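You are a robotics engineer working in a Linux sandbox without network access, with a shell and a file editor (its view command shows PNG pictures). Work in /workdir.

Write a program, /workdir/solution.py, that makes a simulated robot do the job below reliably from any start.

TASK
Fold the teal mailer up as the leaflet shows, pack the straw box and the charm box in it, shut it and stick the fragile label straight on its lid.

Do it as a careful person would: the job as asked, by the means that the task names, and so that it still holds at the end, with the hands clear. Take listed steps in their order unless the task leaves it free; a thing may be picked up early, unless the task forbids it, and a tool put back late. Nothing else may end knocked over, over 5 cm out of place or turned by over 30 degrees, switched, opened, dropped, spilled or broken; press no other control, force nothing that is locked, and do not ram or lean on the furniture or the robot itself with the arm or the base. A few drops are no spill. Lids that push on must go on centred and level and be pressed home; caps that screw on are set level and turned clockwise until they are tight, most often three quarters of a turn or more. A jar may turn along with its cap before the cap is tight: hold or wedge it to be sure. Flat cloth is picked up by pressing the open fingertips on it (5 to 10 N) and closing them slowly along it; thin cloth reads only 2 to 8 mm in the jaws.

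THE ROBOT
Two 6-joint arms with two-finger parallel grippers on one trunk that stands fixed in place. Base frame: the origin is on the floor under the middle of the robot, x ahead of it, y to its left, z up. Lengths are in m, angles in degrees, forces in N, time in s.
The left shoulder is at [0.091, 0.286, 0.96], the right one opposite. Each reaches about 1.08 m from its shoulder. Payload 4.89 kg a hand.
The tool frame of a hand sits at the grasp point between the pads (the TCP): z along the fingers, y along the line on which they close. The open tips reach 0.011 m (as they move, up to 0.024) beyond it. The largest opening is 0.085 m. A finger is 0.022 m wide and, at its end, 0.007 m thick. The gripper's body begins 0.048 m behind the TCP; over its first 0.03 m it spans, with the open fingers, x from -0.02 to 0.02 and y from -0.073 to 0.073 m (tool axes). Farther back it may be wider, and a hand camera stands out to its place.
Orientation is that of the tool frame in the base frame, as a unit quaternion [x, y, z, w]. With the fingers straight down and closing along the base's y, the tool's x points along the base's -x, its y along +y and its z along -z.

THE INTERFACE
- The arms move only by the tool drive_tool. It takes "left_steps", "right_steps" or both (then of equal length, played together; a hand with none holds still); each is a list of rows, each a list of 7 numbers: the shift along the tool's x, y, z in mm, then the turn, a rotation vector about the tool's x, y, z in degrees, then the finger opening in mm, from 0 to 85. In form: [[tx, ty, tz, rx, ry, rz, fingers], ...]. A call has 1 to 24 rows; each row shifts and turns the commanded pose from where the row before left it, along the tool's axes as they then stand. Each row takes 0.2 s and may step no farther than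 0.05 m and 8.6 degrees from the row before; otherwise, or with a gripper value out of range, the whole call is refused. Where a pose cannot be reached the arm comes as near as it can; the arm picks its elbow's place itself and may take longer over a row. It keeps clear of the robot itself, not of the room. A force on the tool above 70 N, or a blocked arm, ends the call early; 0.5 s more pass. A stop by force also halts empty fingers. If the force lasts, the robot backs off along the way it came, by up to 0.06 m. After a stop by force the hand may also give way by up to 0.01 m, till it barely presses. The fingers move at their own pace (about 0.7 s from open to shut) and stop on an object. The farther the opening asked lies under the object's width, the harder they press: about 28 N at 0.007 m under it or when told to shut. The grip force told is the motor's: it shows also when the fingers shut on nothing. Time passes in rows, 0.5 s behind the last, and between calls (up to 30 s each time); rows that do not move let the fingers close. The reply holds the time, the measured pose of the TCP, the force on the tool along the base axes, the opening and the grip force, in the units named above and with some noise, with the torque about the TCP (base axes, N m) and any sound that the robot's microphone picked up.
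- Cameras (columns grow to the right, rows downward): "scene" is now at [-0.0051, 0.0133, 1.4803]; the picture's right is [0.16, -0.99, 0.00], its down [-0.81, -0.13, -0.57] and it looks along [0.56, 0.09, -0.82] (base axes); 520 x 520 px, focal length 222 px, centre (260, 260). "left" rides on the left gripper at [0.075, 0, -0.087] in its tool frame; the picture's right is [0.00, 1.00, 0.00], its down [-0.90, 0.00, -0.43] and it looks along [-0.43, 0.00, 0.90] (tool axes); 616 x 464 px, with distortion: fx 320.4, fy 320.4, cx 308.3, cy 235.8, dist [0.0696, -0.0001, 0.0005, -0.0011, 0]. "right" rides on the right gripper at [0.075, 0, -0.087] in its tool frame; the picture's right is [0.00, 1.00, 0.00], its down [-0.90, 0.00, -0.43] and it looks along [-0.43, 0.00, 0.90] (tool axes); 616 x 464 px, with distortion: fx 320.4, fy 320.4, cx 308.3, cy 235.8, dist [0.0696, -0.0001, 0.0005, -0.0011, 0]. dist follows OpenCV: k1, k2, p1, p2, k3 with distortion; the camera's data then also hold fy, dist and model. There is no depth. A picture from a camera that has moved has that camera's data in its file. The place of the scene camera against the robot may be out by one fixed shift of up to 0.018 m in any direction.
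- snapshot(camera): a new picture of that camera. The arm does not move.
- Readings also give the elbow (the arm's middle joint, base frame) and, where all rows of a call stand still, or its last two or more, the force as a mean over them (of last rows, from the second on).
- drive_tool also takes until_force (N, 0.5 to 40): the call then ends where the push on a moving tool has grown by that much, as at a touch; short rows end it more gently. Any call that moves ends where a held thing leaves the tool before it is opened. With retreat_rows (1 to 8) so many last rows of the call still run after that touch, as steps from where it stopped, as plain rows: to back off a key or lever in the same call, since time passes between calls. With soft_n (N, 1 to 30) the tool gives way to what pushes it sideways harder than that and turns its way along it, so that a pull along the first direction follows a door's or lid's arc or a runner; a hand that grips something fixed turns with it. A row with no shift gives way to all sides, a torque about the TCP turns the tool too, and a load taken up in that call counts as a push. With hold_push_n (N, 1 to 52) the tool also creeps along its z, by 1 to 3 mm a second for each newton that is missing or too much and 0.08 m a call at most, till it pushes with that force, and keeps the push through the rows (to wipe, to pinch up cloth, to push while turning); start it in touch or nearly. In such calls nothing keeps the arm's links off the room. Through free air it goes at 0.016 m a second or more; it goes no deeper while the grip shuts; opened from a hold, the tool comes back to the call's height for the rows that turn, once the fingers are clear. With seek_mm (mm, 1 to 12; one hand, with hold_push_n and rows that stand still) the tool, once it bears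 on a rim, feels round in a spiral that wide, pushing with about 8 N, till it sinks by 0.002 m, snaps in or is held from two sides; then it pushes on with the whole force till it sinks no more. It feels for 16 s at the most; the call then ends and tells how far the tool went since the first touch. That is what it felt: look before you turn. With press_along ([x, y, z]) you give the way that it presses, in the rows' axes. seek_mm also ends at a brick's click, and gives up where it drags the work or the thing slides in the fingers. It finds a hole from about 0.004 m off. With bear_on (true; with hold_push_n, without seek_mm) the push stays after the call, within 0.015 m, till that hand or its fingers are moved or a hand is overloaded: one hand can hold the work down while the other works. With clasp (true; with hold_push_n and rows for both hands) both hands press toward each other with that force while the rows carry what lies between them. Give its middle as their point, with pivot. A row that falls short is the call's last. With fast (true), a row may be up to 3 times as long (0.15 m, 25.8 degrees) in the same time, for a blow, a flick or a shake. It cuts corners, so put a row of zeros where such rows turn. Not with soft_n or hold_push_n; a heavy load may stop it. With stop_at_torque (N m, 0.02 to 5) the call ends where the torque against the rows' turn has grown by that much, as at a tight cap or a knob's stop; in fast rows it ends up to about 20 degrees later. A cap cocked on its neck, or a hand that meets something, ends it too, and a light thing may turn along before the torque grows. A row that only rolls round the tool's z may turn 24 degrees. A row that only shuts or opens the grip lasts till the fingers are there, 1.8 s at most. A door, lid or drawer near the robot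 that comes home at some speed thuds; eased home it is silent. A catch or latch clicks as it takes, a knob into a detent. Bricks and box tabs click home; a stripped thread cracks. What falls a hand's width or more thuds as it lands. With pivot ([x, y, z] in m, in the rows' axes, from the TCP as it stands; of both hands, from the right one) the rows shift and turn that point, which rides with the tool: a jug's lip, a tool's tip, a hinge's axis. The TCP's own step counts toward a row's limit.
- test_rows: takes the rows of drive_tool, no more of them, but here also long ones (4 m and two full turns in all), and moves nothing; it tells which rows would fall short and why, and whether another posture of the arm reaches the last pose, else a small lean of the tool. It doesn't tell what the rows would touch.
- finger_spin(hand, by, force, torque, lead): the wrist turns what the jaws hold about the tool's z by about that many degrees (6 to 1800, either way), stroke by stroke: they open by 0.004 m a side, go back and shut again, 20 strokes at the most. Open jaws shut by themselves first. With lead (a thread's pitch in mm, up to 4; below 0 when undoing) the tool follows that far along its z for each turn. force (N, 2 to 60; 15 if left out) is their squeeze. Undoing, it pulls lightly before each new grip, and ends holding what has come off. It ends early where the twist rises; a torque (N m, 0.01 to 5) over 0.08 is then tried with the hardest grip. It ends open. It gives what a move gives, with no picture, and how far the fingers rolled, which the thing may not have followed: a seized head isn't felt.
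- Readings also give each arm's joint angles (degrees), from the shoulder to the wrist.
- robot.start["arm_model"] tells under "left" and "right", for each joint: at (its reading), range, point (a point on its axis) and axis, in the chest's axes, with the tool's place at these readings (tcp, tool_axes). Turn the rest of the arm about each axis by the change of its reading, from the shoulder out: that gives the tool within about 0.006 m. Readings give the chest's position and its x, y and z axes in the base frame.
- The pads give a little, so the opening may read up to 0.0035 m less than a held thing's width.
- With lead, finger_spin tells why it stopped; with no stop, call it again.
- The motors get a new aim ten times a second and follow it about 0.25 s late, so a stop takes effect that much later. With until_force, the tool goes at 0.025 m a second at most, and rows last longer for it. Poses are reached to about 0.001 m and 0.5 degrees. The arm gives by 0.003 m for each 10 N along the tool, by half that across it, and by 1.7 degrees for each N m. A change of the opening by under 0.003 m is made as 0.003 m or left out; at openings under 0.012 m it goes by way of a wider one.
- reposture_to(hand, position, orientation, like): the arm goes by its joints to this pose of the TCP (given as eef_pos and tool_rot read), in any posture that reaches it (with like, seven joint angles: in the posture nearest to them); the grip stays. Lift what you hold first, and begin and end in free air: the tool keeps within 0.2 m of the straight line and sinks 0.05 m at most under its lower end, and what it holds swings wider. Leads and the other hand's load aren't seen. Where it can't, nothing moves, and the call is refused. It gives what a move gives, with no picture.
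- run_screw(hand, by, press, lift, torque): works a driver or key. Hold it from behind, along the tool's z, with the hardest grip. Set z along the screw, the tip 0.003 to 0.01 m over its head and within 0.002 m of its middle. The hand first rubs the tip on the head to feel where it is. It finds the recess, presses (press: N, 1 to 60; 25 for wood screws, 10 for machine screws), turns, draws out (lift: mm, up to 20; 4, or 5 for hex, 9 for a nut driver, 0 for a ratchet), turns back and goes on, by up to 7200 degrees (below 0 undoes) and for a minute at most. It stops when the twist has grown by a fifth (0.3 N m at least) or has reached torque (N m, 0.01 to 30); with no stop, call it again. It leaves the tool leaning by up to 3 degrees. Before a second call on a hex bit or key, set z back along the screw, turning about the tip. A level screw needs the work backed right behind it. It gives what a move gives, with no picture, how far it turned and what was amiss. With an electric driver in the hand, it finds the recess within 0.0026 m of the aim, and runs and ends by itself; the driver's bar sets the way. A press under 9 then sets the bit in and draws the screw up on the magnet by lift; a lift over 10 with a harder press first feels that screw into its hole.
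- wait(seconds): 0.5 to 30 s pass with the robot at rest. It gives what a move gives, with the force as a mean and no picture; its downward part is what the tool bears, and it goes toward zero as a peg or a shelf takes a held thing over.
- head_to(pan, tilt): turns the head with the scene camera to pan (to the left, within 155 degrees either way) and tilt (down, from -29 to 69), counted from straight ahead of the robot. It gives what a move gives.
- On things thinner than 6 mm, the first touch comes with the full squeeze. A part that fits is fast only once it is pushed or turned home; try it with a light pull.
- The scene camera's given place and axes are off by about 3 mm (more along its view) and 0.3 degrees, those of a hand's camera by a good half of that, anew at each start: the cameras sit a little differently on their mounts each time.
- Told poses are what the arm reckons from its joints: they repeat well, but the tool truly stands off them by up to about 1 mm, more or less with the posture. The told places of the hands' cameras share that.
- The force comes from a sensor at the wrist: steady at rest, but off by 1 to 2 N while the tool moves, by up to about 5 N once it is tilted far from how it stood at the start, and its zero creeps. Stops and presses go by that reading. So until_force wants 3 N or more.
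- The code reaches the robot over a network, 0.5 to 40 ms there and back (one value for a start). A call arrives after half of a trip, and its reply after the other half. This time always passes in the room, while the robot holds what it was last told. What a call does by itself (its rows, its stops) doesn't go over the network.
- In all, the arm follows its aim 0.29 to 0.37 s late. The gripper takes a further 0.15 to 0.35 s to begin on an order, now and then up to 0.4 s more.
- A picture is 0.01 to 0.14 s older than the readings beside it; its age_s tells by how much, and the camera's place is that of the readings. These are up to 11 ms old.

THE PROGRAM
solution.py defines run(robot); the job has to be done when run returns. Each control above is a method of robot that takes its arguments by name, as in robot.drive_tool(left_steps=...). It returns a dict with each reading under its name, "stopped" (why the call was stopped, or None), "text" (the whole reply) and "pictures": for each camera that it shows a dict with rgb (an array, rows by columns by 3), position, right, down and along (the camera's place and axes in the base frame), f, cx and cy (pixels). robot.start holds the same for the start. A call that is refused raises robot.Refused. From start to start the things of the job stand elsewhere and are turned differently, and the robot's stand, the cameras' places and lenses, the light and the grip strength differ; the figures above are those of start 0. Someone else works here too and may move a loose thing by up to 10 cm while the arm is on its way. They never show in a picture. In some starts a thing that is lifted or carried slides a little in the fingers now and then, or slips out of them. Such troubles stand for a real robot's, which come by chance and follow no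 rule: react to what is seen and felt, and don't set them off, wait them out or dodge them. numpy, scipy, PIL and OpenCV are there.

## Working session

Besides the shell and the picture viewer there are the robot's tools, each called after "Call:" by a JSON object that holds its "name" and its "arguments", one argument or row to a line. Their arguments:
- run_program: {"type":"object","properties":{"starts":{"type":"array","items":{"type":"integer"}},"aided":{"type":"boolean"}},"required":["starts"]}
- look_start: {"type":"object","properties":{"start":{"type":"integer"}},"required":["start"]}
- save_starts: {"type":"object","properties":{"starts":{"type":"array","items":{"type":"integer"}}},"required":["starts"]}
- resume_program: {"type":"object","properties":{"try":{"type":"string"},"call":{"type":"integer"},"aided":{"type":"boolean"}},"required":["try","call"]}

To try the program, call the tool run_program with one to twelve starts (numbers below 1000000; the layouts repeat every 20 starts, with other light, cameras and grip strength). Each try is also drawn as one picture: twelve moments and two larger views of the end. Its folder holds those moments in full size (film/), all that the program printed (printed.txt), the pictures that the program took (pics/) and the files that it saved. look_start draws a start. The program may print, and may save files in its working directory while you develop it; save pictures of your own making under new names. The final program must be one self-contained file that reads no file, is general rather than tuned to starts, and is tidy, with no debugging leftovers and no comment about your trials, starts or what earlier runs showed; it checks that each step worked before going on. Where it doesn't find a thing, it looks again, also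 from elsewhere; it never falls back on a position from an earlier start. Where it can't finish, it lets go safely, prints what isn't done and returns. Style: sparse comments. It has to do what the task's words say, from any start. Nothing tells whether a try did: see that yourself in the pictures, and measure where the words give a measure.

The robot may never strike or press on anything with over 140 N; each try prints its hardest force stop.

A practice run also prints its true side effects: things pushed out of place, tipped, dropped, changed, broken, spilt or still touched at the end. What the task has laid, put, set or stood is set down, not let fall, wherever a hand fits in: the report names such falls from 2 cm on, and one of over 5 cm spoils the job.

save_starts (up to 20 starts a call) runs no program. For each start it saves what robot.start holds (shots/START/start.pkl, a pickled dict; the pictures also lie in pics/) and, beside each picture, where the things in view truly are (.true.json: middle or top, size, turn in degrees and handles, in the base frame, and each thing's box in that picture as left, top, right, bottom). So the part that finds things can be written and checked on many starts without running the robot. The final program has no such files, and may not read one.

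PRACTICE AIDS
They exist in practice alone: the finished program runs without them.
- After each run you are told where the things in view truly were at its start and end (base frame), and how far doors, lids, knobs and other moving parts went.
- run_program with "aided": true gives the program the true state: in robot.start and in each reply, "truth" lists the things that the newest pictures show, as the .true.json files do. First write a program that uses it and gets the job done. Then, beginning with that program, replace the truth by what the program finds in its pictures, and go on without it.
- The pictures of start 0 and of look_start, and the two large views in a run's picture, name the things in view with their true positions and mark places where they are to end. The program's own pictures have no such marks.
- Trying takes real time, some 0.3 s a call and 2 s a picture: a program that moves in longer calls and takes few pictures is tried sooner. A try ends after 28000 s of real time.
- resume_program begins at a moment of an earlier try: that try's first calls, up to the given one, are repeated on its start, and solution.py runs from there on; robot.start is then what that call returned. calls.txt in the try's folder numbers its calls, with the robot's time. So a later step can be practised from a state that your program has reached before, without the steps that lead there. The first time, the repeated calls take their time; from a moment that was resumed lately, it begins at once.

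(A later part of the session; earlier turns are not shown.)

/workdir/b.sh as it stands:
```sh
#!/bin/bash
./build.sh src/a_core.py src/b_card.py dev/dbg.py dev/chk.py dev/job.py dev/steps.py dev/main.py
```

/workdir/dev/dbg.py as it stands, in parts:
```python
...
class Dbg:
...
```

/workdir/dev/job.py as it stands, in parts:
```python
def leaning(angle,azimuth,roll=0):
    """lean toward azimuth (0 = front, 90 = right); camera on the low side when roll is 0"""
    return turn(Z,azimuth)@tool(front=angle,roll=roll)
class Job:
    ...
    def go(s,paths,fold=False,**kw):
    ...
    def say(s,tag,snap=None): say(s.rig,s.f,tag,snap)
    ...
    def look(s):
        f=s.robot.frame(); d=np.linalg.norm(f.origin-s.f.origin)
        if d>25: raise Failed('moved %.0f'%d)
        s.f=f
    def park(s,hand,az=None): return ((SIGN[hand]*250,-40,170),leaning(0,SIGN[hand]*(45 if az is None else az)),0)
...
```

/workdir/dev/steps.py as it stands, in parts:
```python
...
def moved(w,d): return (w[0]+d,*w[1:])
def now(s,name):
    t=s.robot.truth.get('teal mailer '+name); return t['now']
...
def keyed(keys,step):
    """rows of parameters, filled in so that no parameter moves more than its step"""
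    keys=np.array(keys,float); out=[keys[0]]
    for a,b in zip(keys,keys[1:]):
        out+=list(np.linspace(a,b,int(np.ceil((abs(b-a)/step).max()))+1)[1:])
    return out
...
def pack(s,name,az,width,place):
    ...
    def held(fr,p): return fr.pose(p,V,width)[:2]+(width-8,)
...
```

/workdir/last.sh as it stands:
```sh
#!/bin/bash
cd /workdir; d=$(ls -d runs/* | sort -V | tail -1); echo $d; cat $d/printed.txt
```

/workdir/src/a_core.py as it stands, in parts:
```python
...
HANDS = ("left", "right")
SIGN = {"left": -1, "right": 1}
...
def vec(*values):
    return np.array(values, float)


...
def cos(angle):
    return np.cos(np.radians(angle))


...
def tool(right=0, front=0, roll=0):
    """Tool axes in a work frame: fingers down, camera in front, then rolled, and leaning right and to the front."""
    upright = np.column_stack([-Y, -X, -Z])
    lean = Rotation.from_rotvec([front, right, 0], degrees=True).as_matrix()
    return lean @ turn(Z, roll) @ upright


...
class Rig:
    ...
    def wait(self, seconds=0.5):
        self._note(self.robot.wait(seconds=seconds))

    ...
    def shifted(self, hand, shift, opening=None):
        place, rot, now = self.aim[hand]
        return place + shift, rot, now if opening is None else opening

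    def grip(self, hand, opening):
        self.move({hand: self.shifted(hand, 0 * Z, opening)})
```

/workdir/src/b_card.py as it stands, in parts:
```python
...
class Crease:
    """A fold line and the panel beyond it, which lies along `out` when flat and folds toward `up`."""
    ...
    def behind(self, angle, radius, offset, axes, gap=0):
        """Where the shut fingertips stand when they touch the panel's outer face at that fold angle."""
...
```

```bash
cd /workdir && cat dev/dbg.py dev/chk.py dev/job.py dev/steps.py dev/main.py
```

```text
import json
np.set_printoptions(suppress=True,linewidth=200,precision=1)
class Dbg:
    def __init__(s,robot):
        s.r=robot; s.start=robot.start; s.truth={}; s.seen=[]; s.n=0; s.Refused=robot.Refused; s.note(robot.start)
    def note(s,rep):
        tr=rep.get('truth')
        if tr:
            s.seen=tr
            for t in tr: s.truth[t['name']]=t
        for l in rep.get('text','').split('\n'):
            if l and not l.startswith(('taken','clock','left_','right_','chest','head','left joints','right joints','stops so far','hardest press')) and 'changed by as much' not in l: print('   >>',s.n,l[:200])
        if rep.get('stopped') and 'changed by as much' not in rep['stopped']: print('   STOP',s.n,rep['stopped'][:150])
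        return rep
    def __getattr__(s,k):
        f=getattr(s.r,k)
        def g(**kw):
            s.n+=1; rep=f(**kw)
            return s.note(rep) if k!='test_rows' else rep
        return g
    def frame(s):
        m=s.truth['teal mailer']; c=1000*np.array(m['centre']); yaw=m['yaw']
        flat={'front wall':(0,-66.5),'back wall':(0,66.5),'left outer wall':(-108.4,0),'right outer wall':(108.4,0)}
        A=[(0,0)];B=[c[:2]]
        for t in s.seen:
            k=t['name'][12:]
            if k in flat: A.append(flat[k]);B.append(1000*np.array(t['pivot'][:2]))
        A=np.array(A,float);B=np.array(B)
        sol=least_squares(lambda q:np.r_[(A@turn(Z,q[2])[:2,:2].T+q[:2]-B).ravel(),q[2]-yaw],[c[0],c[1],yaw]).x
        return Frame([sol[0],sol[1],740],sol[2])
    def ang(s):
        m=s.truth['teal mailer']
        return '%s %g t%g '%([round(v*1000) for v in m['centre']],m['yaw'],m['tilt'])+' '.join('%s=%.0f'%(''.join(w[0] for w in t['name'].split()[2:]),t['now']) for t in sorted(s.seen,key=lambda t:t['name']) if 'now' in t and abs(t['now'])>0.7)
def say(rig,f,tag,snap=None):
    for c in (snap or '').split(): rig.picture(c)
    print('#%d'%rig.robot.n,tag,'|',' '.join('%s%s F%s w%.0f'%(h[0],np.round(f.local(rig.tip(h))).astype(int),rig.force(h)@f.axes,rig.opening(h)) for h in HANDS),'|',rig.robot.ang() if rig.robot.truth else '')
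# dev-only clearance checker
def _armpts(hand,p,R):
    g=1 if hand=='left' else -1
    M=np.diag([1,g,1.]); p=M@p; a=M@R[:,2]
    w=p-a*242; b=np.array([60,420,960.]); d=w-b; r=np.hypot(d[0],d[1])
    if r<134: return None
    t=np.arctan2(d[1],d[0])+np.arcsin(133/r)
    u=np.array([np.cos(t),np.sin(t),0]); n=np.array([-np.sin(t),np.cos(t),0])
    k=np.cross(n,a); k/=np.linalg.norm(k)
    if k@u<0 and a[2]<0: k=-k
    w2=w-k*100; w1=w2+n*127; q=w1+n*6-b; D=np.hypot(q@u,q[2])
    if D>815: return None
    al=np.arctan2(q[2],q@u)+np.arccos((425**2+D*D-392**2)/(2*425*D))
    e=b+425*(u*np.cos(al)+np.array([0,0,np.sin(al)]))-n*6
    L=lambda A,B,r,m:[(*(M@(A+(B-A)*s)),r) for s in np.linspace(0,1,m)]
    return np.array(L(e,w1,45,9)+L(w1,w2,50,4)+L(w2,w,55,4)+L(w,w+a*100,46,4))
_HC={}
def _hand(o):
    o=int(round(o/5)*5)
    if o in _HC: return _HC[o]
    P=[];N=[]
    Ls=(24,30,36,42,48,54,60,66,72,78,84,90,96,102,112,122)
    prof=[np.interp(Ls,*p) for p in (([22,30,42,47,84,90,100],[7.5,11,20,26,62,62,40]),([30,45,95,100,105],[29,47,68,66,40]),([33,43,98,104],[54,75,75,40]))]
    for k,L in enumerate(Ls):
        y=np.interp(o,[0,40,85],[p[k] for p in prof]); x=np.interp(L,[36,42,60,72,100,122],[11,14,15,20,22,30])
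        inner=0 if L>np.interp(o,[0,85],[70,57]) else o/2
        for sx in (-1,1):
            for yy in np.linspace(inner,y,int((y-inner)/9)+2):
                for sy in (-1,1): P.append((sx*(x if yy<40 else 14),sy*yy,-L)); N.append('link%d'%L)
    for L in range(122,200,9):
        for a in range(0,360,15): P.append((38*cos(a),38*sin(a),-L)); N.append('body%d'%L)
    for y in (-16,-8,0,8,16):
        for x,L in ((66,117),(76,111),(87,105),(94,116),(100,128),(90,134),(79,140),(50,135)): P.append((x,y,-L)); N.append('cam')
        for x,L in ((-35,106),(-45,106),(-55,106),(-55,117),(-55,128),(-55,139),(-55,150)): P.append((x,y,-L)); N.append('plug')
    _HC[o]=np.array(P,float),N
    return _HC[o]
NAMES={'front wall':'front','back wall':'back','lid':'lid','tuck flap':'tuck'}
for _s in HANDS: NAMES.update({_s+' outer wall':_s+' outer',_s+' wall top':_s+' top',_s+' inner wall':_s+' inner',_s+' lid wing':_s+' wing',_s+' front ear':_s+' front ear',_s+' back ear':_s+' back ear'})
def true_angles(robot): return {v:robot.truth['teal mailer '+k]['now'] for k,v in NAMES.items() if 'teal mailer '+k in robot.truth}
_GRID={}
for _n,(_p,_c,_o,_l) in PANELS.items():
    _l=np.array(_l,'f4'); lo,hi=_l.min(0),_l.max(0)
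    G=[(x,y,0) for x in np.linspace(lo[0],hi[0],int((hi[0]-lo[0])/5)+2) for y in np.linspace(lo[1],hi[1],int((hi[1]-lo[1])/5)+2) if cv2.pointPolygonTest(_l,(float(x),float(y)),True)>-0.1]
    _GRID[_n]=np.array(G)
def clearance(f,angles,steps):
    from scipy.spatial import cKDTree
    S=spread(angles); names=[n for n in PANELS for _ in _GRID[n]]
    tree=cKDTree(f.world(np.vstack([_GRID[n]@S[n][0].T+S[n][1] for n in PANELS])))
    out={}
    for h,poses in steps.items():
        best=(99,)
        for i,(p,R,o) in enumerate(poses):
            P,N=_hand(o); W=p+R[:,2]*tip_length(o)+P@R.T; d,ix=tree.query(W); k=d.argmin()
            best=min(best,(round(d[k]-1.5),N[k],names[ix[k]],i)); k=W[:,2].argmin()
            if W[k,0]>f.origin[0]-130: best=min(best,(round(W[k,2]-740),N[k],'table',i))
            A=_armpts(h,p,R)
            if A is None: best=min(best,(-99,'reach','',i)); continue
            d,ix=tree.query(A[:,:3]); d=d-A[:,3]; k=d.argmin(); best=min(best,(round(d[k]),'arm%d'%k,names[ix[k]],i))
        out[h]=best+(len(poses),)
    return out
def leaning(angle,azimuth,roll=0):
    """lean toward azimuth (0 = front, 90 = right); camera on the low side when roll is 0"""
    return turn(Z,azimuth)@tool(front=angle,roll=roll)
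class Job:
    def __init__(s,robot):
        s.rig=Rig(robot); s.robot=robot; s.f=robot.frame(); s.held={}
    def go(s,paths,fold=False,**kw):
        P={h:[s.f.pose(*w) for w in (p if isinstance(p,list) else [p])] for h,p in paths.items()}
        if s.robot.truth and not fold:
            for h,c in clearance(s.f,true_angles(s.robot),s.rig._steps(P,8,4)).items():
                if c[0]<6: print('   near',s.robot.n+1,h,c)
        ok=s.rig.move(P,**kw)
        if not ok and 'until_force' not in kw:
            s.say('!! not done','scene'); raise Failed()
        return ok
    def low(s,axes,opening): return 11*abs(axes[2,0])+(opening/2+3.8)*abs(axes[2,1])
    def hold(s,hand,xy,axes,opening=30,force=20,top=3,above=40,lean=0*Z):
        p=vec(*xy,top+s.low(axes,opening)); want=force*Z-lean
        s.go({hand:[(p+up*Z,axes,opening) for up in (above,15,5)]}); zero=s.F(hand)
        a=axes[:,2]; d=force*(0.2*-Z+0.2*a*(a@-Z))
        s.go({hand:[(q,axes,opening) for q in (p,p+d/2,p+d)]})
        d=d-(want-(s.F(hand)-zero))*(0.25,0.3,0.4)
        s.go({hand:(p+d,axes,opening)})
        s.held[hand]=(p,axes,opening)
    def release(s,hand,up=40):
        p,axes,opening=s.held.pop(hand)
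        o=min(85,opening+5) if opening else 0
        s.go({hand:[(p,axes,o),(p+5*Z,axes,o),(p+up*Z,axes,o)]})
    def say(s,tag,snap=None): say(s.rig,s.f,tag,snap)
    def F(s,hand): return s.rig.force(hand)@s.f.axes
    def T(s,hand): return s.f.local(s.rig.tip(hand))
    def look(s):
        f=s.robot.frame(); d=np.linalg.norm(f.origin-s.f.origin)
        if d>25: raise Failed('moved %.0f'%d)
        s.f=f
    def park(s,hand,az=None): return ((SIGN[hand]*250,-40,170),leaning(0,SIGN[hand]*(45 if az is None else az)),0)
    def slide(s,goal):
        f=s.f; V=tool(); d=1 if f.yaw<-90 else -1
        c={h:vec(SIGN[h]*177.5,SIGN[h]*d*81,-1) for h in HANDS}; out={h:vec(SIGN[h]*8,SIGN[h]*d*8,0) for h in HANDS}
        s.go({h:(c[h]+out[h]+120*Z,V,0) for h in HANDS})
        s.go({h:[(c[h]+out[h]+12*Z,V,0),(c[h]+out[h]+4*Z,V,0),(c[h]+out[h],V,0)] for h in HANDS}); s.say('down')
        s.go({h:(c[h],V,0) for h in HANDS},step=5)
        n=8; fs=[Frame(f.origin+(goal.origin-f.origin)*k/n,f.yaw+(goal.yaw-f.yaw)*k/n) for k in range(1,n+1)]
        s.rig.move({h:[g.pose(c[h],V,0) for g in fs] for h in HANDS},step=15); s.f=goal; s.say('slid')
        s.go({h:[(c[h]+out[h]/2,V,0),(c[h]+out[h]/2+100*Z,V,0)] for h in HANDS})
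        s.look(); print('err',s.f.origin-goal.origin,s.f.yaw-goal.yaw)
    def pry(s,hand,cr,offset,push,angle=55,back=30,approach=True):
        """friction-lift the free edge"""
        az=np.degrees(np.arctan2(cr.out[0],-cr.out[1])); V=leaning(0,az)
        dz=0
        def at(a,over):
            p=cr.base+cr.along*offset+(cr.reach-over)*cr.axes(a)[0]+cr.out*11
            return (p+(dz-1.5)*Z,V,0)
        p=at(0,-7)[0]
        s.go({hand:[(q,V,0) for q in (p+40*Z,p+12*Z,p+4*Z)]}); zero=s.F(hand)
        s.go({hand:[(p+1*Z,V,0),(p-1*Z,V,0)]}); dz=np.clip(((s.F(hand)-zero)[2]-1)/2.5-1,-2.5,2)
        over=push/4
        s.go({hand:[at(0,o) for o in (-3,0,over/2,over)]},True); got=(s.F(hand)-zero)@cr.out
        over+=(push-got)/4
        s.go({hand:at(0,over)}); s.say('loaded dz %.1f got %.1f over %.1f'%(dz,got,over))
        s.go({hand:[at(a,over) for a in np.r_[np.linspace(0,10,5)[1:],np.linspace(10,angle,9)[1:]]]},True); s.rig.wait(3); s.say('pry %d'%angle)
        if np.linalg.norm(s.F(hand)-zero)<3: raise Failed('pry slipped')
        s.go({hand:[*(at(a,over) for a in np.linspace(angle,back,4)[1:]),at(back,-4),at(back-3,-14)]},True); s.say('let go')
        return az
def path(cr,angles,radii,leans,azs,offsets):
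    def at(a,gap=0):
        r,l,az,o=(np.interp(a,angles,np.broadcast_to(v,len(angles))) for v in (radii,leans,azs,offsets))
        T=leaning(l,az)
        return (cr.behind(a,r,o,T,gap),T,0)
    return at
def arc(at,a0,a1,step=10): return [at(a) for a in np.linspace(a0,a1,int(np.ceil(abs(a1-a0)/step))+1)[1:]]
def moved(w,d): return (w[0]+d,*w[1:])
def now(s,name):
    t=s.robot.truth.get('teal mailer '+name); return t['now']
def wedge(cr,offset,angles,depths,leans,over=1.5):
    """finger leaning to the front with its face on the free edge"""
    def at(a,gap=0):
        d,l,o=(np.interp(a,angles,np.broadcast_to(v,len(angles))) for v in (depths,leans,offset))
        T=leaning(l,0); r=cr.reach-d*sin(min(a+l,90))+11*cos(a+l)
        return (cr.behind(a,r,o,T)+cr.axes(a)[0]*(gap-over*(a<40)),T,0)
    return at
def back_pre(s,hand):
    g=SIGN[hand]; other=OTHER[hand]
    cr=Crease((0,66.5,1.5),-Y,198,104)
    H=leaning(30,-g*90)
    at=wedge(cr,g*30,[0,60],15,[30,15])
    s.go({other:((0,100,120),H,35),hand:moved(at(0,15),100*Z)})
    s.hold(other,(g*25,98),H,35,25,lean=-4*Y)
    s.go({hand:[moved(at(0,15),25*Z),at(0,15)]},step=25); s.go({hand:[at(0,5),at(0)]}); s.say('wedge')
    s.go({hand:arc(at,0,20,3)},True); s.say('20')
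    s.go({hand:arc(at,20,62,7)},True); s.say('62'); s.rig.wait(4)
    s.go({hand:[*arc(at,62,22,10),at(18,25)]})
    s.go({hand:((g*60,-170,150),tool(),0)}); s.release(other,160); s.say('free')
def back_wall(s,hand):
    g=SIGN[hand]; other=OTHER[hand]
    cr=Crease((0,66.5,1.5),Y,253,93)
    H=leaning(44,-g*25)
    s.go({other:((-g*75,-46,160),H,20),hand:((g*180,200,160),leaning(30,g*70),0)})
    s.hold(other,(-g*75,-46),H,20,above=70); s.say('hold')
    at=path(cr,[17,50,100],[226,220,212],45,[g*62,g*90,g*90],[g*82,g*78,g*75])
    w=at(16,3)
    s.go({hand:[moved(w,g*70*X+70*Z),moved(w,g*45*X),w]},step=25); s.say('under')
    s.go({hand:arc(at,16,132,7)},True); s.rig.wait(5); s.say('fold')
    s.go({hand:[*arc(at,132,66),moved(at(62),g*160*X),s.park(hand)]},True); s.release(other,130); s.say('free')
def front_wall(s,hand):
    g=SIGN[hand]; other=OTHER[hand]
    cr=Crease((0,-66.5,1.5),-Y,65.5,104)
    H=leaning(30,-g*90)
    at=wedge(cr,[g*28,g*28,g*40,g*62,g*62],[0,60,80,115,160],[15,15,16,18,14],[28,20,20,25,25])
    s.go({other:((0,0,130),H,0),hand:moved(at(0,15),140*Z)})
    s.hold(other,(g*10,28),H,0,28,lean=-5*Y)
    s.go({hand:[moved(at(0,15),25*Z),at(0,15)]},step=25); s.go({hand:[at(0,5),at(0)]}); s.say('wedge')
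    s.go({hand:arc(at,0,30,5)},True); s.say('30')
    s.go({hand:arc(at,30,130)},True); s.say('fold'); s.go({hand:arc(at,130,163,4)},True); s.say('fold'); s.rig.wait(6); s.say('dwelt')
    s.go({hand:[*arc(at,163,85,20),moved(at(80),-15*Y),moved(at(80),-15*Y+100*Z)]}); s.say('free',hand+' scene')
    s.release(other,130)
def back_over(s,hand):
    g=SIGN[hand]; other=OTHER[hand]
    cr=Crease((0,66.5,1.5),Y,253,93)
    H=leaning(0,-g*90); V=leaning(0,g*180)
    def at(a,r,gap=0): return (cr.behind(a,r,0,V,gap),V,0)
    s.go({other:((-g*205,-10,150),H,70),hand:((g*60,-20,300),leaning(0,g*90),0)})
    s.hold(other,(-g*205,0),H,70,28)
    w=at(58,238,3)
    s.go({hand:[((0,60,300),V,0),((0,w[0][1],300),V,0),w]}); s.say('behind')
    s.go({hand:[at(a,r) for a,r in zip(np.linspace(58,130,12),np.linspace(238,225,12))]},True); s.say('130')
    s.go({hand:[at(130,r) for r in np.linspace(232,52,12)[1:]]}); s.say('slid','scene')
    s.go({hand:[at(a,52) for a in np.linspace(130,163,9)[1:]]}); s.say('peak'); s.rig.wait(6); s.say('dwelt','scene')
    s.go({hand:[*(at(a,52) for a in (150,140,130)),at(128,140),at(125,232),*(at(a,232) for a in np.linspace(125,80,6)[1:]),at(78,232,10),at(78,300,10)]}); s.say('free')
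    s.release(other,130)
def keyed(keys,step):
    """rows of parameters, filled in so that no parameter moves more than its step"""
    keys=np.array(keys,float); out=[keys[0]]
    for a,b in zip(keys,keys[1:]):
        out+=list(np.linspace(a,b,int(np.ceil((abs(b-a)/step).max()))+1)[1:])
    return out
def pinch_front(s,hand):
    g=SIGN[hand]; T=turn(X,2)@leaning(25,g*90); p=vec(g*45,-67.7,38)
    s.go({hand:[(p+110*Z,T,40),(p+45*Z,T,40),(p+10*Z,T,40),(p,T,40)]}); zero=s.F(hand)
    s.go({hand:(p,T,0)},True); s.rig.grip(hand,0); s.say('pinched')
    s.go({hand:[(p-2*Z,T,0),(p-4*Z,T,0)]},True); s.say('pressed')
    s.held[hand]=(p,T,0)
def unpinch(s,hand):
    p,T,_=s.held.pop(hand)
    s.go({hand:(p,T,0)},True); s.rig.grip(hand,30); s.go({hand:[(p+20*Z,T,30),(p+110*Z,T,30),s.park(hand)]})
def ear(s,hand,end):
    g=SIGN[hand]
    cr=Crease(vec(g*104.8,end*66.5,1.5),g*X,63,70,-end*Y)
    def at(a,r,h,l,f,gap=0):
        T=tool(right=g*l,front=f); return (cr.behind(a,r,h,T,gap),T,0)
    if end<0: keys=[(-42,46,30,0,10),(0,46,30,0,10),(90,46,32,0,0),(163,50,30,0,0)]
    else: keys=[(-42,52,16,35,0),(0,52,15,35,0),(30,52,16,30,10),(90,48,26,15,15),(125,50,24,5,18),(168,52,14,0,20)]
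    W=[at(*k) for k in keyed(keys,(10,9,9,7,7))]
    w=at(*keys[0],gap=6)
    if end<0: s.go({hand:[moved(w,110*Z),moved(w,15*Z),w]})
    else: s.go({hand:[((g*235,0,120),w[1],0),moved(w,g*65*X+70*Z),moved(w,g*20*X+20*Z),w]})
    s.say('beside')
    s.go({hand:W[:7]},True); s.say('ear 20')
    s.go({hand:W[7:]},True); s.rig.wait(5); s.say('ear peak')
    s.go({hand:[*W[-2:-7:-2],moved(W[-6],50*Z),moved(W[-6],100*Z-end*20*Y)]},True); s.say('ear free',hand)
def side_lift(s,hand,y,push=11,angle=55,back=30):
    g=SIGN[hand]; V=leaning(0,g*90)
    cr=Crease((g*177,0,1.5),g*X,66.5,61); dz=0
    def at(a,over): return (cr.base+y*Y+(cr.reach-over)*cr.axes(a)[0]+cr.out*11+(dz-1.5)*Z,V,0)
    p=at(0,-7)[0]
    s.go({hand:[(q,V,0) for q in (p+60*Z,p+20*Z,p+4*Z)]}); zero=s.F(hand)
    s.go({hand:[(p+1*Z,V,0),(p-1*Z,V,0)]}); dz=np.clip(((s.F(hand)-zero)[2]-1)/2.5-1,-2.5,2)
    over=4
    s.go({hand:[at(0,o) for o in (-3,0,over/2,over)]},True)
    for k in range(4):
        got=(s.F(hand)-zero)@cr.out; s.say('got %.1f over %.1f'%(got,over))
        if got>push-1: break
        over+=min(4,(push-got)/1.8); s.go({hand:at(0,over)},True)
    s.go({hand:[at(a,over) for a in np.linspace(0,16,7)[1:]]},True); s.say('pry 16')
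    s.go({hand:[at(a,over) for a in np.linspace(16,angle,8)[1:]]},True); s.rig.wait(3); s.say('pry %d'%angle,'scene')
    if np.linalg.norm(s.F(hand)-zero)<3: raise Failed('pry slipped')
    s.go({hand:[*(at(a,over) for a in np.linspace(angle,back,4)[1:]),at(back,-4),at(back-3,-14)]},True); s.say('let go')
    s.go({hand:[moved(at(back,-14),60*Z)]}); s.say('pried')
def inner_crease(g,outer,top):
    rot,shift=spread({'right outer':outer,'right top':top})['right top']; m=vec(g,1,1)
    return Crease(m*(rot@vec(180,0,0)+shift),m*rot[:,0],63.5,61,m*rot[:,2])
def side_roll(s,hand):
    g=SIGN[hand]; y=-5; clicks=s.rig.clicks
    def up(a,t,r,gap=0):
        T=tool(right=g*45); return (inner_crease(g,a,t/4).behind(t*3/4,r,y,T,gap),T,0)
    def over(t1,t2,r,o=None):
        t=t1+t2; l=min(45,(180-t)/2); T=tool(right=g*l)
        u,n=vec(-sin(t),cos(t)),vec(cos(t),sin(t))
        P=vec(108.3,66.5)+6.7*vec(-sin(t1),cos(t1))+r*u+1.5*n
        across,back=vec(cos(l),-sin(l)),vec(sin(l),cos(l))
        if o is None: o=max(9.7,(109.8-P[0])/cos(l)) if t>=90 else 31
        P=P-min(0,*(c@n for c in (-3.8*across,-7.5*across+2*back)))*n
        c=P+o/2*across
        return (vec(g*c[0],y,c[1]),T,o)
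    def run(*keys): s.go({hand:[over(*k) for k in keyed(keys,(6,6,4))[1:]]},True); s.say(str(keys[-1]))
    w=up(0,24,52,2)
    s.go({hand:[moved(w,g*45*X+80*Z),moved(w,g*35*X+5*Z),w]}); s.say('under')
    s.go({hand:[up(*k) for k in keyed([(0,24,52),(8,36,48),(45,42,42),(90,43,30)],(6,6,9))]},True); s.say('outer up')
    s.go({hand:[over(8,35,r,o) for r,o in zip(np.linspace(30,14,5)[1:],np.linspace(0,31,5)[1:])]},True); s.say('opened',hand)
    run((8,35,14),(50,40,14)); run((50,40,14),(90,40,14)); run((90,40,14),(72,48,30),(72,50,46)); run((72,50,46),(72,86,46))
    def jaws(o,z,l=0,extra=0): return (vec(g*(109.8+extra-o/2),y,z),tool(right=g*l),o)
    s.go({hand:[jaws(27,24,3),jaws(28.5,24,-4,2.6)]},True); s.say('upright')
    s.go({hand:[jaws(o,24+(28-o)*0.1,-4,2.6) for o in (25,22,19,16,13)]},True); s.say('13')
    s.go({hand:jaws(9.7,25)[:2]+(0,)},True); s.rig.grip(hand,0); s.say('squeezed')
    T=tool(front=33); x=g*105.3
    s.rig.grip(hand,13); s.go({hand:((x,30,24),T,13)},True); s.say('leant')
    for z in (0,-4,-7):
        s.go({hand:[((x,30,h),T,13) for h in np.linspace(18,z,5)]},True); s.say('palm')
        s.rig.grip(hand,0); s.say('squeezed'); s.rig.grip(hand,10.2); s.say('eased'); print(s.rig.reply['stopped'],[l for l in s.rig.reply['text'].split('\n') if not l.startswith(('left','right','chest'))])
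        if s.rig.clicks>=clicks+2: break
    s.go({hand:((x,30,20),T,16)},True); s.say('seated')
def pinch_side(s,hand):
    g=SIGN[hand]; p=vec(g*105,0,38); T=tool()
    s.go({hand:[(p+60*Z,T,25),(p,T,25)]},True); s.rig.grip(hand,0); s.go({hand:(p-4*Z,T,0)},True); s.say('pinched')
    s.held[hand]=(p,T,0)
def upright(s,hand):
    g=SIGN[hand]; V=tool(); x=g*40
    s.go({hand:[s.park(hand),((g*200,20,300),V,0),((x,155,300),V,0),((x,155,238),V,0)]})
    s.go({hand:[((x,100,238),V,0),((x,45,236),V,0)]},True,step=12); s.rig.wait(2); s.say('pushed')
    s.go({hand:[((x,100,238),V,0),((x,100,300),V,0),((g*200,20,300),V,0),s.park(hand)]},True); s.say('upright')
def lean_front(s,hand,angle):
    g=SIGN[hand]; R=turn(X,90-angle); p=vec(g*45,-66.5,1.5)+R@vec(0,0,33)
    s.go({hand:(p-4*Z,R@leaning(25,g*90),0)},True); s.say('front %g'%angle)
def thing(s,name):
    t=s.robot.truth[name]; return Frame([1000*t['centre'][0],1000*t['centre'][1],740],wrap(t['yaw']+90,180)-90)
def pack(s,name,az,width,place):
    h='left'; f=thing(s,name); V=leaning(0,az); wide=min(85,width+25); rig=s.rig
    rig.move({h:[s.f.pose(*s.park(h)),f.pose((0,0,120),V,wide),f.pose((0,0,30),V,wide),f.pose((0,0,7),V,wide)]}); s.say('at '+name)
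    rig.move({h:f.pose((0,0,7),V,width)[:2]+(width-8,)}); s.say('gripped %.1f'%rig.reply[h+'_gripper_force'])
    def held(fr,p): return fr.pose(p,V,width)[:2]+(width-8,)
    x,y=place
    ok=rig.move({h:[held(f,(0,0,30)),held(f,(0,0,110)),held(s.f,(-150,y-40,110)),held(s.f,(x,y-20,105)),held(s.f,(x,y-3,85))]},carrying=True); s.say('over %s'%ok,h)
    rig.move({h:[held(s.f,(x,y-3,35)),held(s.f,(x,y,18)),held(s.f,(x,y,10))]},carrying=True,step=20); s.say('down')
    rig.grip(h,width+7); s.say('released')
    s.go({h:[((x,y-2,35),V,width+7),((x,y-4,90),V,width+7),((x-10,y-30,110),V,width+7)]}); s.say('up',h)
    print(s.f.local(thing(s,name).origin),thing(s,name).yaw-s.f.yaw)
def nudge(s):
    h='left'; V=tool()
    s.go({h:[((-8,-45,110),V,0),((-8,-45,80),V,0)]}); s.go({h:[((-8,-45,80),V,45),((-8,-45,30),V,45),((-8,-45,8),V,45)]}); s.go({h:((-8,-3,8),V,45)},step=8)
    s.go({h:[((-8,-12,8),V,45),((-8,-20,100),V,45)]}); s.say('nudged',h); print(s.f.local(thing(s,'straw box').origin),thing(s,'straw box').yaw-s.f.yaw)
def run(robot):
    robot=Dbg(robot); j=Job(robot)
    j.rig.aim['right']=j.rig.shifted('right',0*Z,16); j.rig.aim['left']=j.rig.shifted('left',0*Z,0)
    j.rig.grip('left',25)
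    j.go({'right':[((105,0,100),tool(front=20),20),j.park('right')],'left':[((-105,0,100),tool(),25),j.park('left')]}); j.look(); j.say('free','scene')
    pack(j,'straw box',-90,45,(-8,-6)); j.look(); nudge(j); j.look()
    pack(j,'charm box',0,70,(0,-22)); j.go({'left':j.park('left')}); j.say('packed','scene')
```

```bash
cd /workdir; ls tools runs | head -80
```

```text
runs:
002_start0
003_start11
004_start10
005_start10
006_start10
007_start10
008_start10
009_start9
010_start10
011_start10
012_start10
013_start10
014_start10
015_start10
016_start10
017_start10
018_start10
019_start10
020_start10
021_start10
022_start10
023_start10
024_start10
025_start10
026_start10
027_start10
028_start10
029_start10
030_start10
031_start10
032_start10
033_start10
034_start10
035_start10
036_start10
037_start10
038_start10
039_start10

tools:
arm.py
geo.py
mont.py
off.py
ortho.py
reach.py
sum.py
```

```bash
cd /workdir && ./last.sh | tail -30; ls runs/039_start10/pics | tail; cat runs/039_start10/calls.txt | tail -30
```

```text
runs/039_start10
   near 2 right (-1, 'link66', 'right inner', 1, 33)
#3 free | l[-250  -41  170] F[0.1 0.2 1. ] w0 r[251 -39 170] F[-0.5  0.3 -0.5] w0 | [519, 24, 741] -92 t0 lfe=90 liw=99 llw=3 low=90 lwt=80 rbe=90 rfe=90 riw=88 rlw=8 row=90 rwt=91
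#4 at straw box | l[-374   42    8] F[0.2 0.5 1.6] w71 r[251 -39 170] F[-0.2 -0.3 -0.3] w0 | [519, 24, 741] -92 t0 llw=3 low=90 lwt=80 rbe=90 rfe=90 riw=88 rlw=8 row=90 rwt=91 tf=1
#5 gripped 33.1 | l[-374   42    8] F[ 0.6 -0.2  1. ] w45 r[251 -39 170] F[-0.4 -0.1 -0.4] w0 | [519, 24, 741] -92 t0 llw=3 low=90 lwt=80 rbe=90 rfe=90 riw=88 rlw=8 row=90 rwt=91 tf=1
#7 over True | l[ -8 -10  85] F[-0.1  0.4  0. ] w45 r[250 -39 170] F[ 0.1  0.2 -0.2] w0 | [519, 24, 741] -92 t0 bw=89 fw=90 liw=99 llw=3 low=90 lwt=80 rfe=90 riw=88 row=90 rwt=91
#8 down | l[-8 -7 11] F[ 0.2 -0.4  3.1] w45 r[250 -39 170] F[-0.2  0.3  0. ] w0 | [519, 24, 741] -92 t0 bw=89 fw=90 liw=99 low=90 lwt=80 rbe=90 rfe=90 riw=88 row=90 rwt=91
#9 released | l[-8 -7 11] F[ 1.  -0.2  1.6] w52 r[250 -39 170] F[0.1 0.3 0. ] w0 | [518, 24, 741] -92 t0 bw=89 fw=90 liw=99 low=90 lwt=80 rbe=90 rfe=90 riw=88 row=90 rwt=91
   near 10 left (3, 'link54', 'front', 0, 16)
#11 up | l[-18 -36 110] F[ 0.4 -0.3  0.3] w52 r[250 -39 170] F[-0.1  0.3 -0.1] w0 | [518, 24, 741] -92 t0 bw=89 fw=90 lfe=90 liw=99 llw=3 low=90 lwt=80 riw=88 rwt=91 tf=1
[-8.7 -7.7  0. ] 0.3385227252716021
   near 13 left (5, 'link60', 'front', 11, 12)
   near 14 left (5, 'link60', 'front', 0, 7)
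#16 nudged | l[ -8 -21 101] F[0.4 0.3 1.4] w45 r[250 -38 170] F[-0.2  0.7 -0.3] w0 | [522, 24, 741] -92 t0 bw=89 fw=90 lfe=90 liw=99 low=90 lwt=80 rfe=90 riw=88 rwt=91 tf=1
[-8. 30.  0.] 0.19258257004550217
#17 at charm box | l[-367  147    9] F[1.  0.  0.6] w85 r[250 -43 170] F[-0.2 -0.  -0.6] w0 | [522, 24, 741] -92 t0 llw=3 rbe=90 rfe=90 riw=88 rlw=8 row=90 rwt=91 tf=1
#18 gripped 0.1 | l[-368  147    7] F[0.2 0.3 1. ] w62 r[250 -43 170] F[-0.4  0.2 -0.7] w0 | [522, 24, 741] -92 t0 llw=3 rbe=90 rfe=90 riw=88 rlw=8 row=90 rwt=91 tf=1
#20 over True | l[  1 -26  83] F[ 0.7 -0.8  1.4] w62 r[250 -43 170] F[-0.3  0.1 -0.2] w0 | [522, 24, 741] -92 t0 bw=89 fw=90 lfe=90 liw=99 low=90 lwt=80 rfe=90 riw=88 row=90 rwt=91
#21 down | l[  0 -22   8] F[0.9 0.5 1.3] w62 r[250 -43 170] F[-0.6 -0.  -0.4] w0 | [522, 24, 741] -92 t0 bw=89 fw=90 lfe=90 liw=99 low=90 lwt=80 rbe=90 rfe=90 riw=88 row=90 rwt=91
#22 released | l[  0 -22  13] F[0.5 0.3 0.9] w77 r[250 -43 170] F[-0.3  0.1 -0.4] w0 | [522, 24, 741] -92 t0 bw=89 fw=90 lfe=90 liw=99 low=90 lwt=80 rbe=90 rfe=90 riw=88 row=90 rwt=91
#24 up | l[-10 -53 110] F[-0.   0.4  1. ] w77 r[250 -43 170] F[-0.5 -0.1 -0.8] w0 | [522, 24, 741] -92 t0 bw=89 fw=90 lfe=90 liw=99 low=90 lwt=80 rfe=90 riw=88 row=90 rwt=91
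[-385.8   55.     0. ] -2.963873388653923
#26 packed | l[-250  -41  171] F[ 0.  -0.8  0.9] w0 r[250 -43 170] F[-0.6  0.2 -0.6] w0 | [522, 24, 741] -92 t0 lfe=90 liw=99 llw=3 low=90 lwt=80 rbe=90 rfe=90 riw=88 rlw=8 row=90 rwt=91
243_left.json
243_left.png
249_left.json
249_left.png
253_left.json
253_left.png
257_left.json
257_left.png
259_scene.json
259_scene.png
179 353.9 s drive_tool
180 356.2 s drive_tool
181 357.7 s drive_tool
182 357.7 s snapshot
183 359.1 s drive_tool
184 362.1 s drive_tool
185 362.1 s snapshot
186 364.6 s drive_tool
187 366.0 s drive_tool
188 369.8 s drive_tool
189 369.8 s snapshot
190 371.5 s drive_tool
191 372.8 s drive_tool
192 374.5 s drive_tool
193 374.5 s snapshot
194 378.0 s drive_tool
195 379.5 s drive_tool
196 381.4 s drive_tool
197 382.9 s drive_tool
198 382.9 s snapshot
199 387.0 s drive_tool
200 388.5 s drive_tool
201 392.5 s drive_tool
202 392.5 s snapshot
203 394.2 s drive_tool
204 395.4 s drive_tool
205 397.0 s drive_tool
206 397.0 s snapshot
207 399.3 s drive_tool
208 399.3 s snapshot
```

View /workdir/runs/039_start10/film.png

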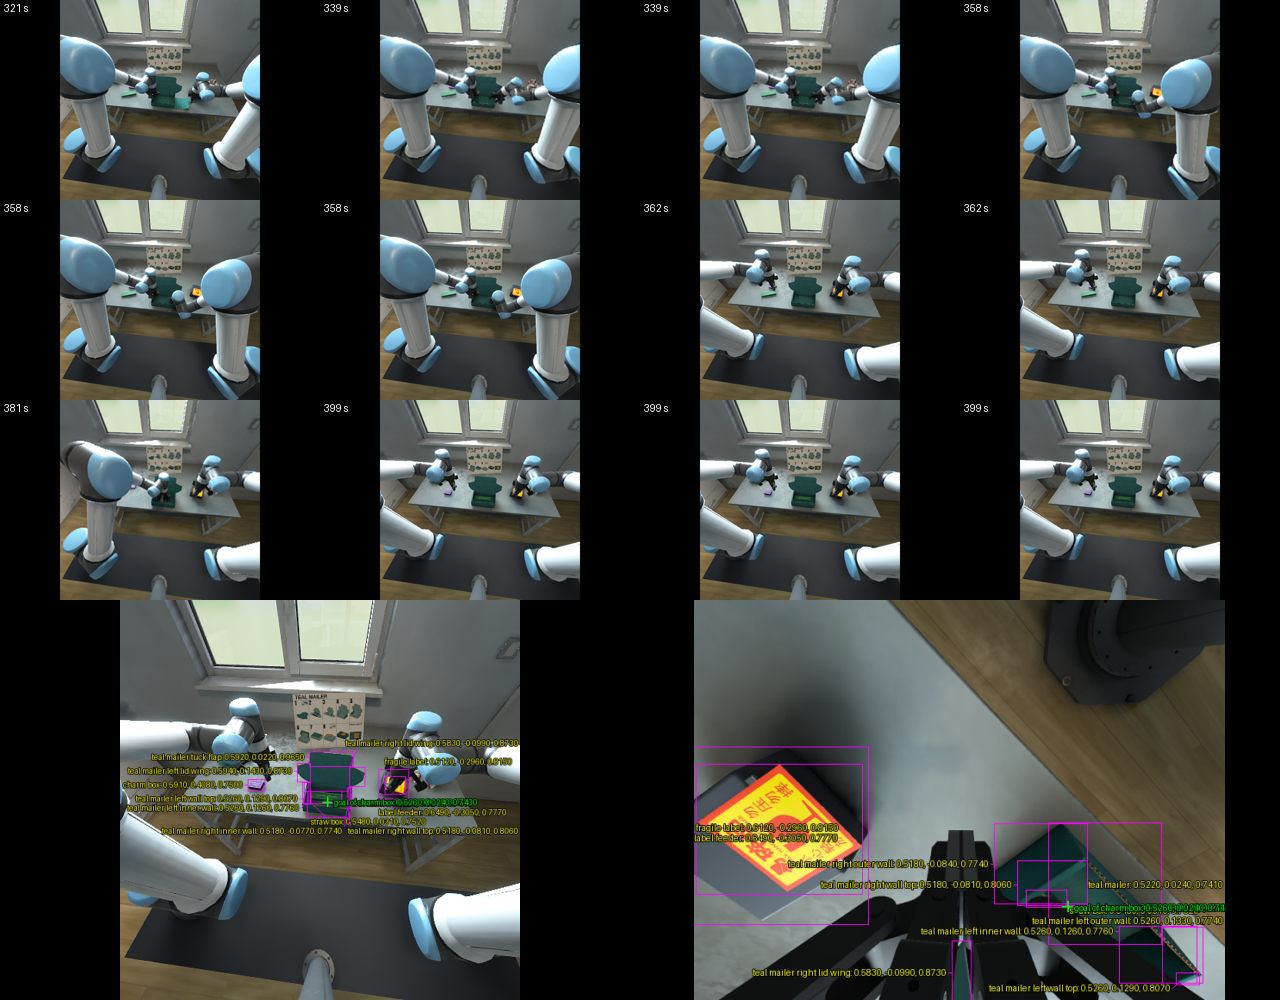

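```bash
cd /workdir && cat >> dev/steps.py <<'EOF'
def pinch_tuck(s,hand,x=40,z=222,y=66.5):
    g=SIGN[hand]; T=leaning(25,g*90); p=vec(g*x,y,z); a=T[:,2]
    s.go({hand:[((g*230,20,260),T,50),(p-a*90+30*Z,T,50),(p-a*45,T,50)]}); s.go({hand:(p,T,50)},step=20); s.say('round tuck')
    s.rig.grip(hand,0); s.say('pinched')
    s.go({hand:[(p-2*Z,T,0),(p-4*Z,T,0)]},True); s.say('pressed')
    s.held[hand]=(p,T,0)
def unpinch_tuck(s,hand):
    p,T,_=s.held.pop(hand); g=SIGN[hand]; a=T[:,2]
    s.go({hand:(p,T,0)},True); s.rig.grip(hand,30); s.go({hand:[(p-a*45,T,30),(p-a*90,T,30),((g*230,20,260),T,30)]})
def wing(s,hand):
    g=SIGN[hand]
    cr=Crease(vec(g*97.3,66.5,140),g*X,56.7,50,-Y)
    def at(a,r,h,l,f,gap=0):
        T=tool(right=g*l,front=f); return (cr.behind(a,r,h,T,gap),T,0)
    keys=[(-10,44,0,35,0),(40,44,0,35,0),(90,44,0,35,0),(130,46,0,35,5),(168,48,0,35,10)]
    W=[at(*k) for k in keyed(keys,(10,9,9,7,7))]
    w=at(*keys[0],gap=6)
    s.go({hand:[((g*250,30,190),w[1],0),moved(w,g*80*X+40*Z),moved(w,g*30*X+10*Z),w]}); s.say('behind')
    s.go({hand:W[:6]},True); s.say('wing 40')
    s.go({hand:W[6:11]},True); s.say('wing 90')
    s.go({hand:W[11:]},True); s.say('wing peak'); s.rig.wait(6); s.say('wing dwelt','scene')
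    s.go({hand:[*W[-2:-10:-2],moved(W[-10],g*30*X+10*Z),((g*250,0,190),w[1],0)]},True); s.say('wing free')
EOF
cat > dev/main.py <<'EOF'
def run(robot):
    robot=Dbg(robot); j=Job(robot)
    for h in HANDS: j.rig.aim[h]=j.rig.shifted(h,0*Z,0)
    j.say('start','scene')
    pack(j,'charm box',0,70,(0,-22)); j.go({'left':j.park('left')}); j.say('packed','scene'); j.look()
    pinch_tuck(j,'left',y=66.5+155*cos(now(j,'back wall'))); wing(j,'right'); unpinch_tuck(j,'left'); j.say('one','scene'); j.look()
    pinch_tuck(j,'right',y=66.5+155*cos(now(j,'back wall'))); wing(j,'left'); unpinch_tuck(j,'right'); j.say('two','scene')
EOF
./b.sh; cat build.sh
```

```text
#!/bin/bash
cd /workdir; cat "$@" > solution.py; python3 -m py_compile solution.py
```

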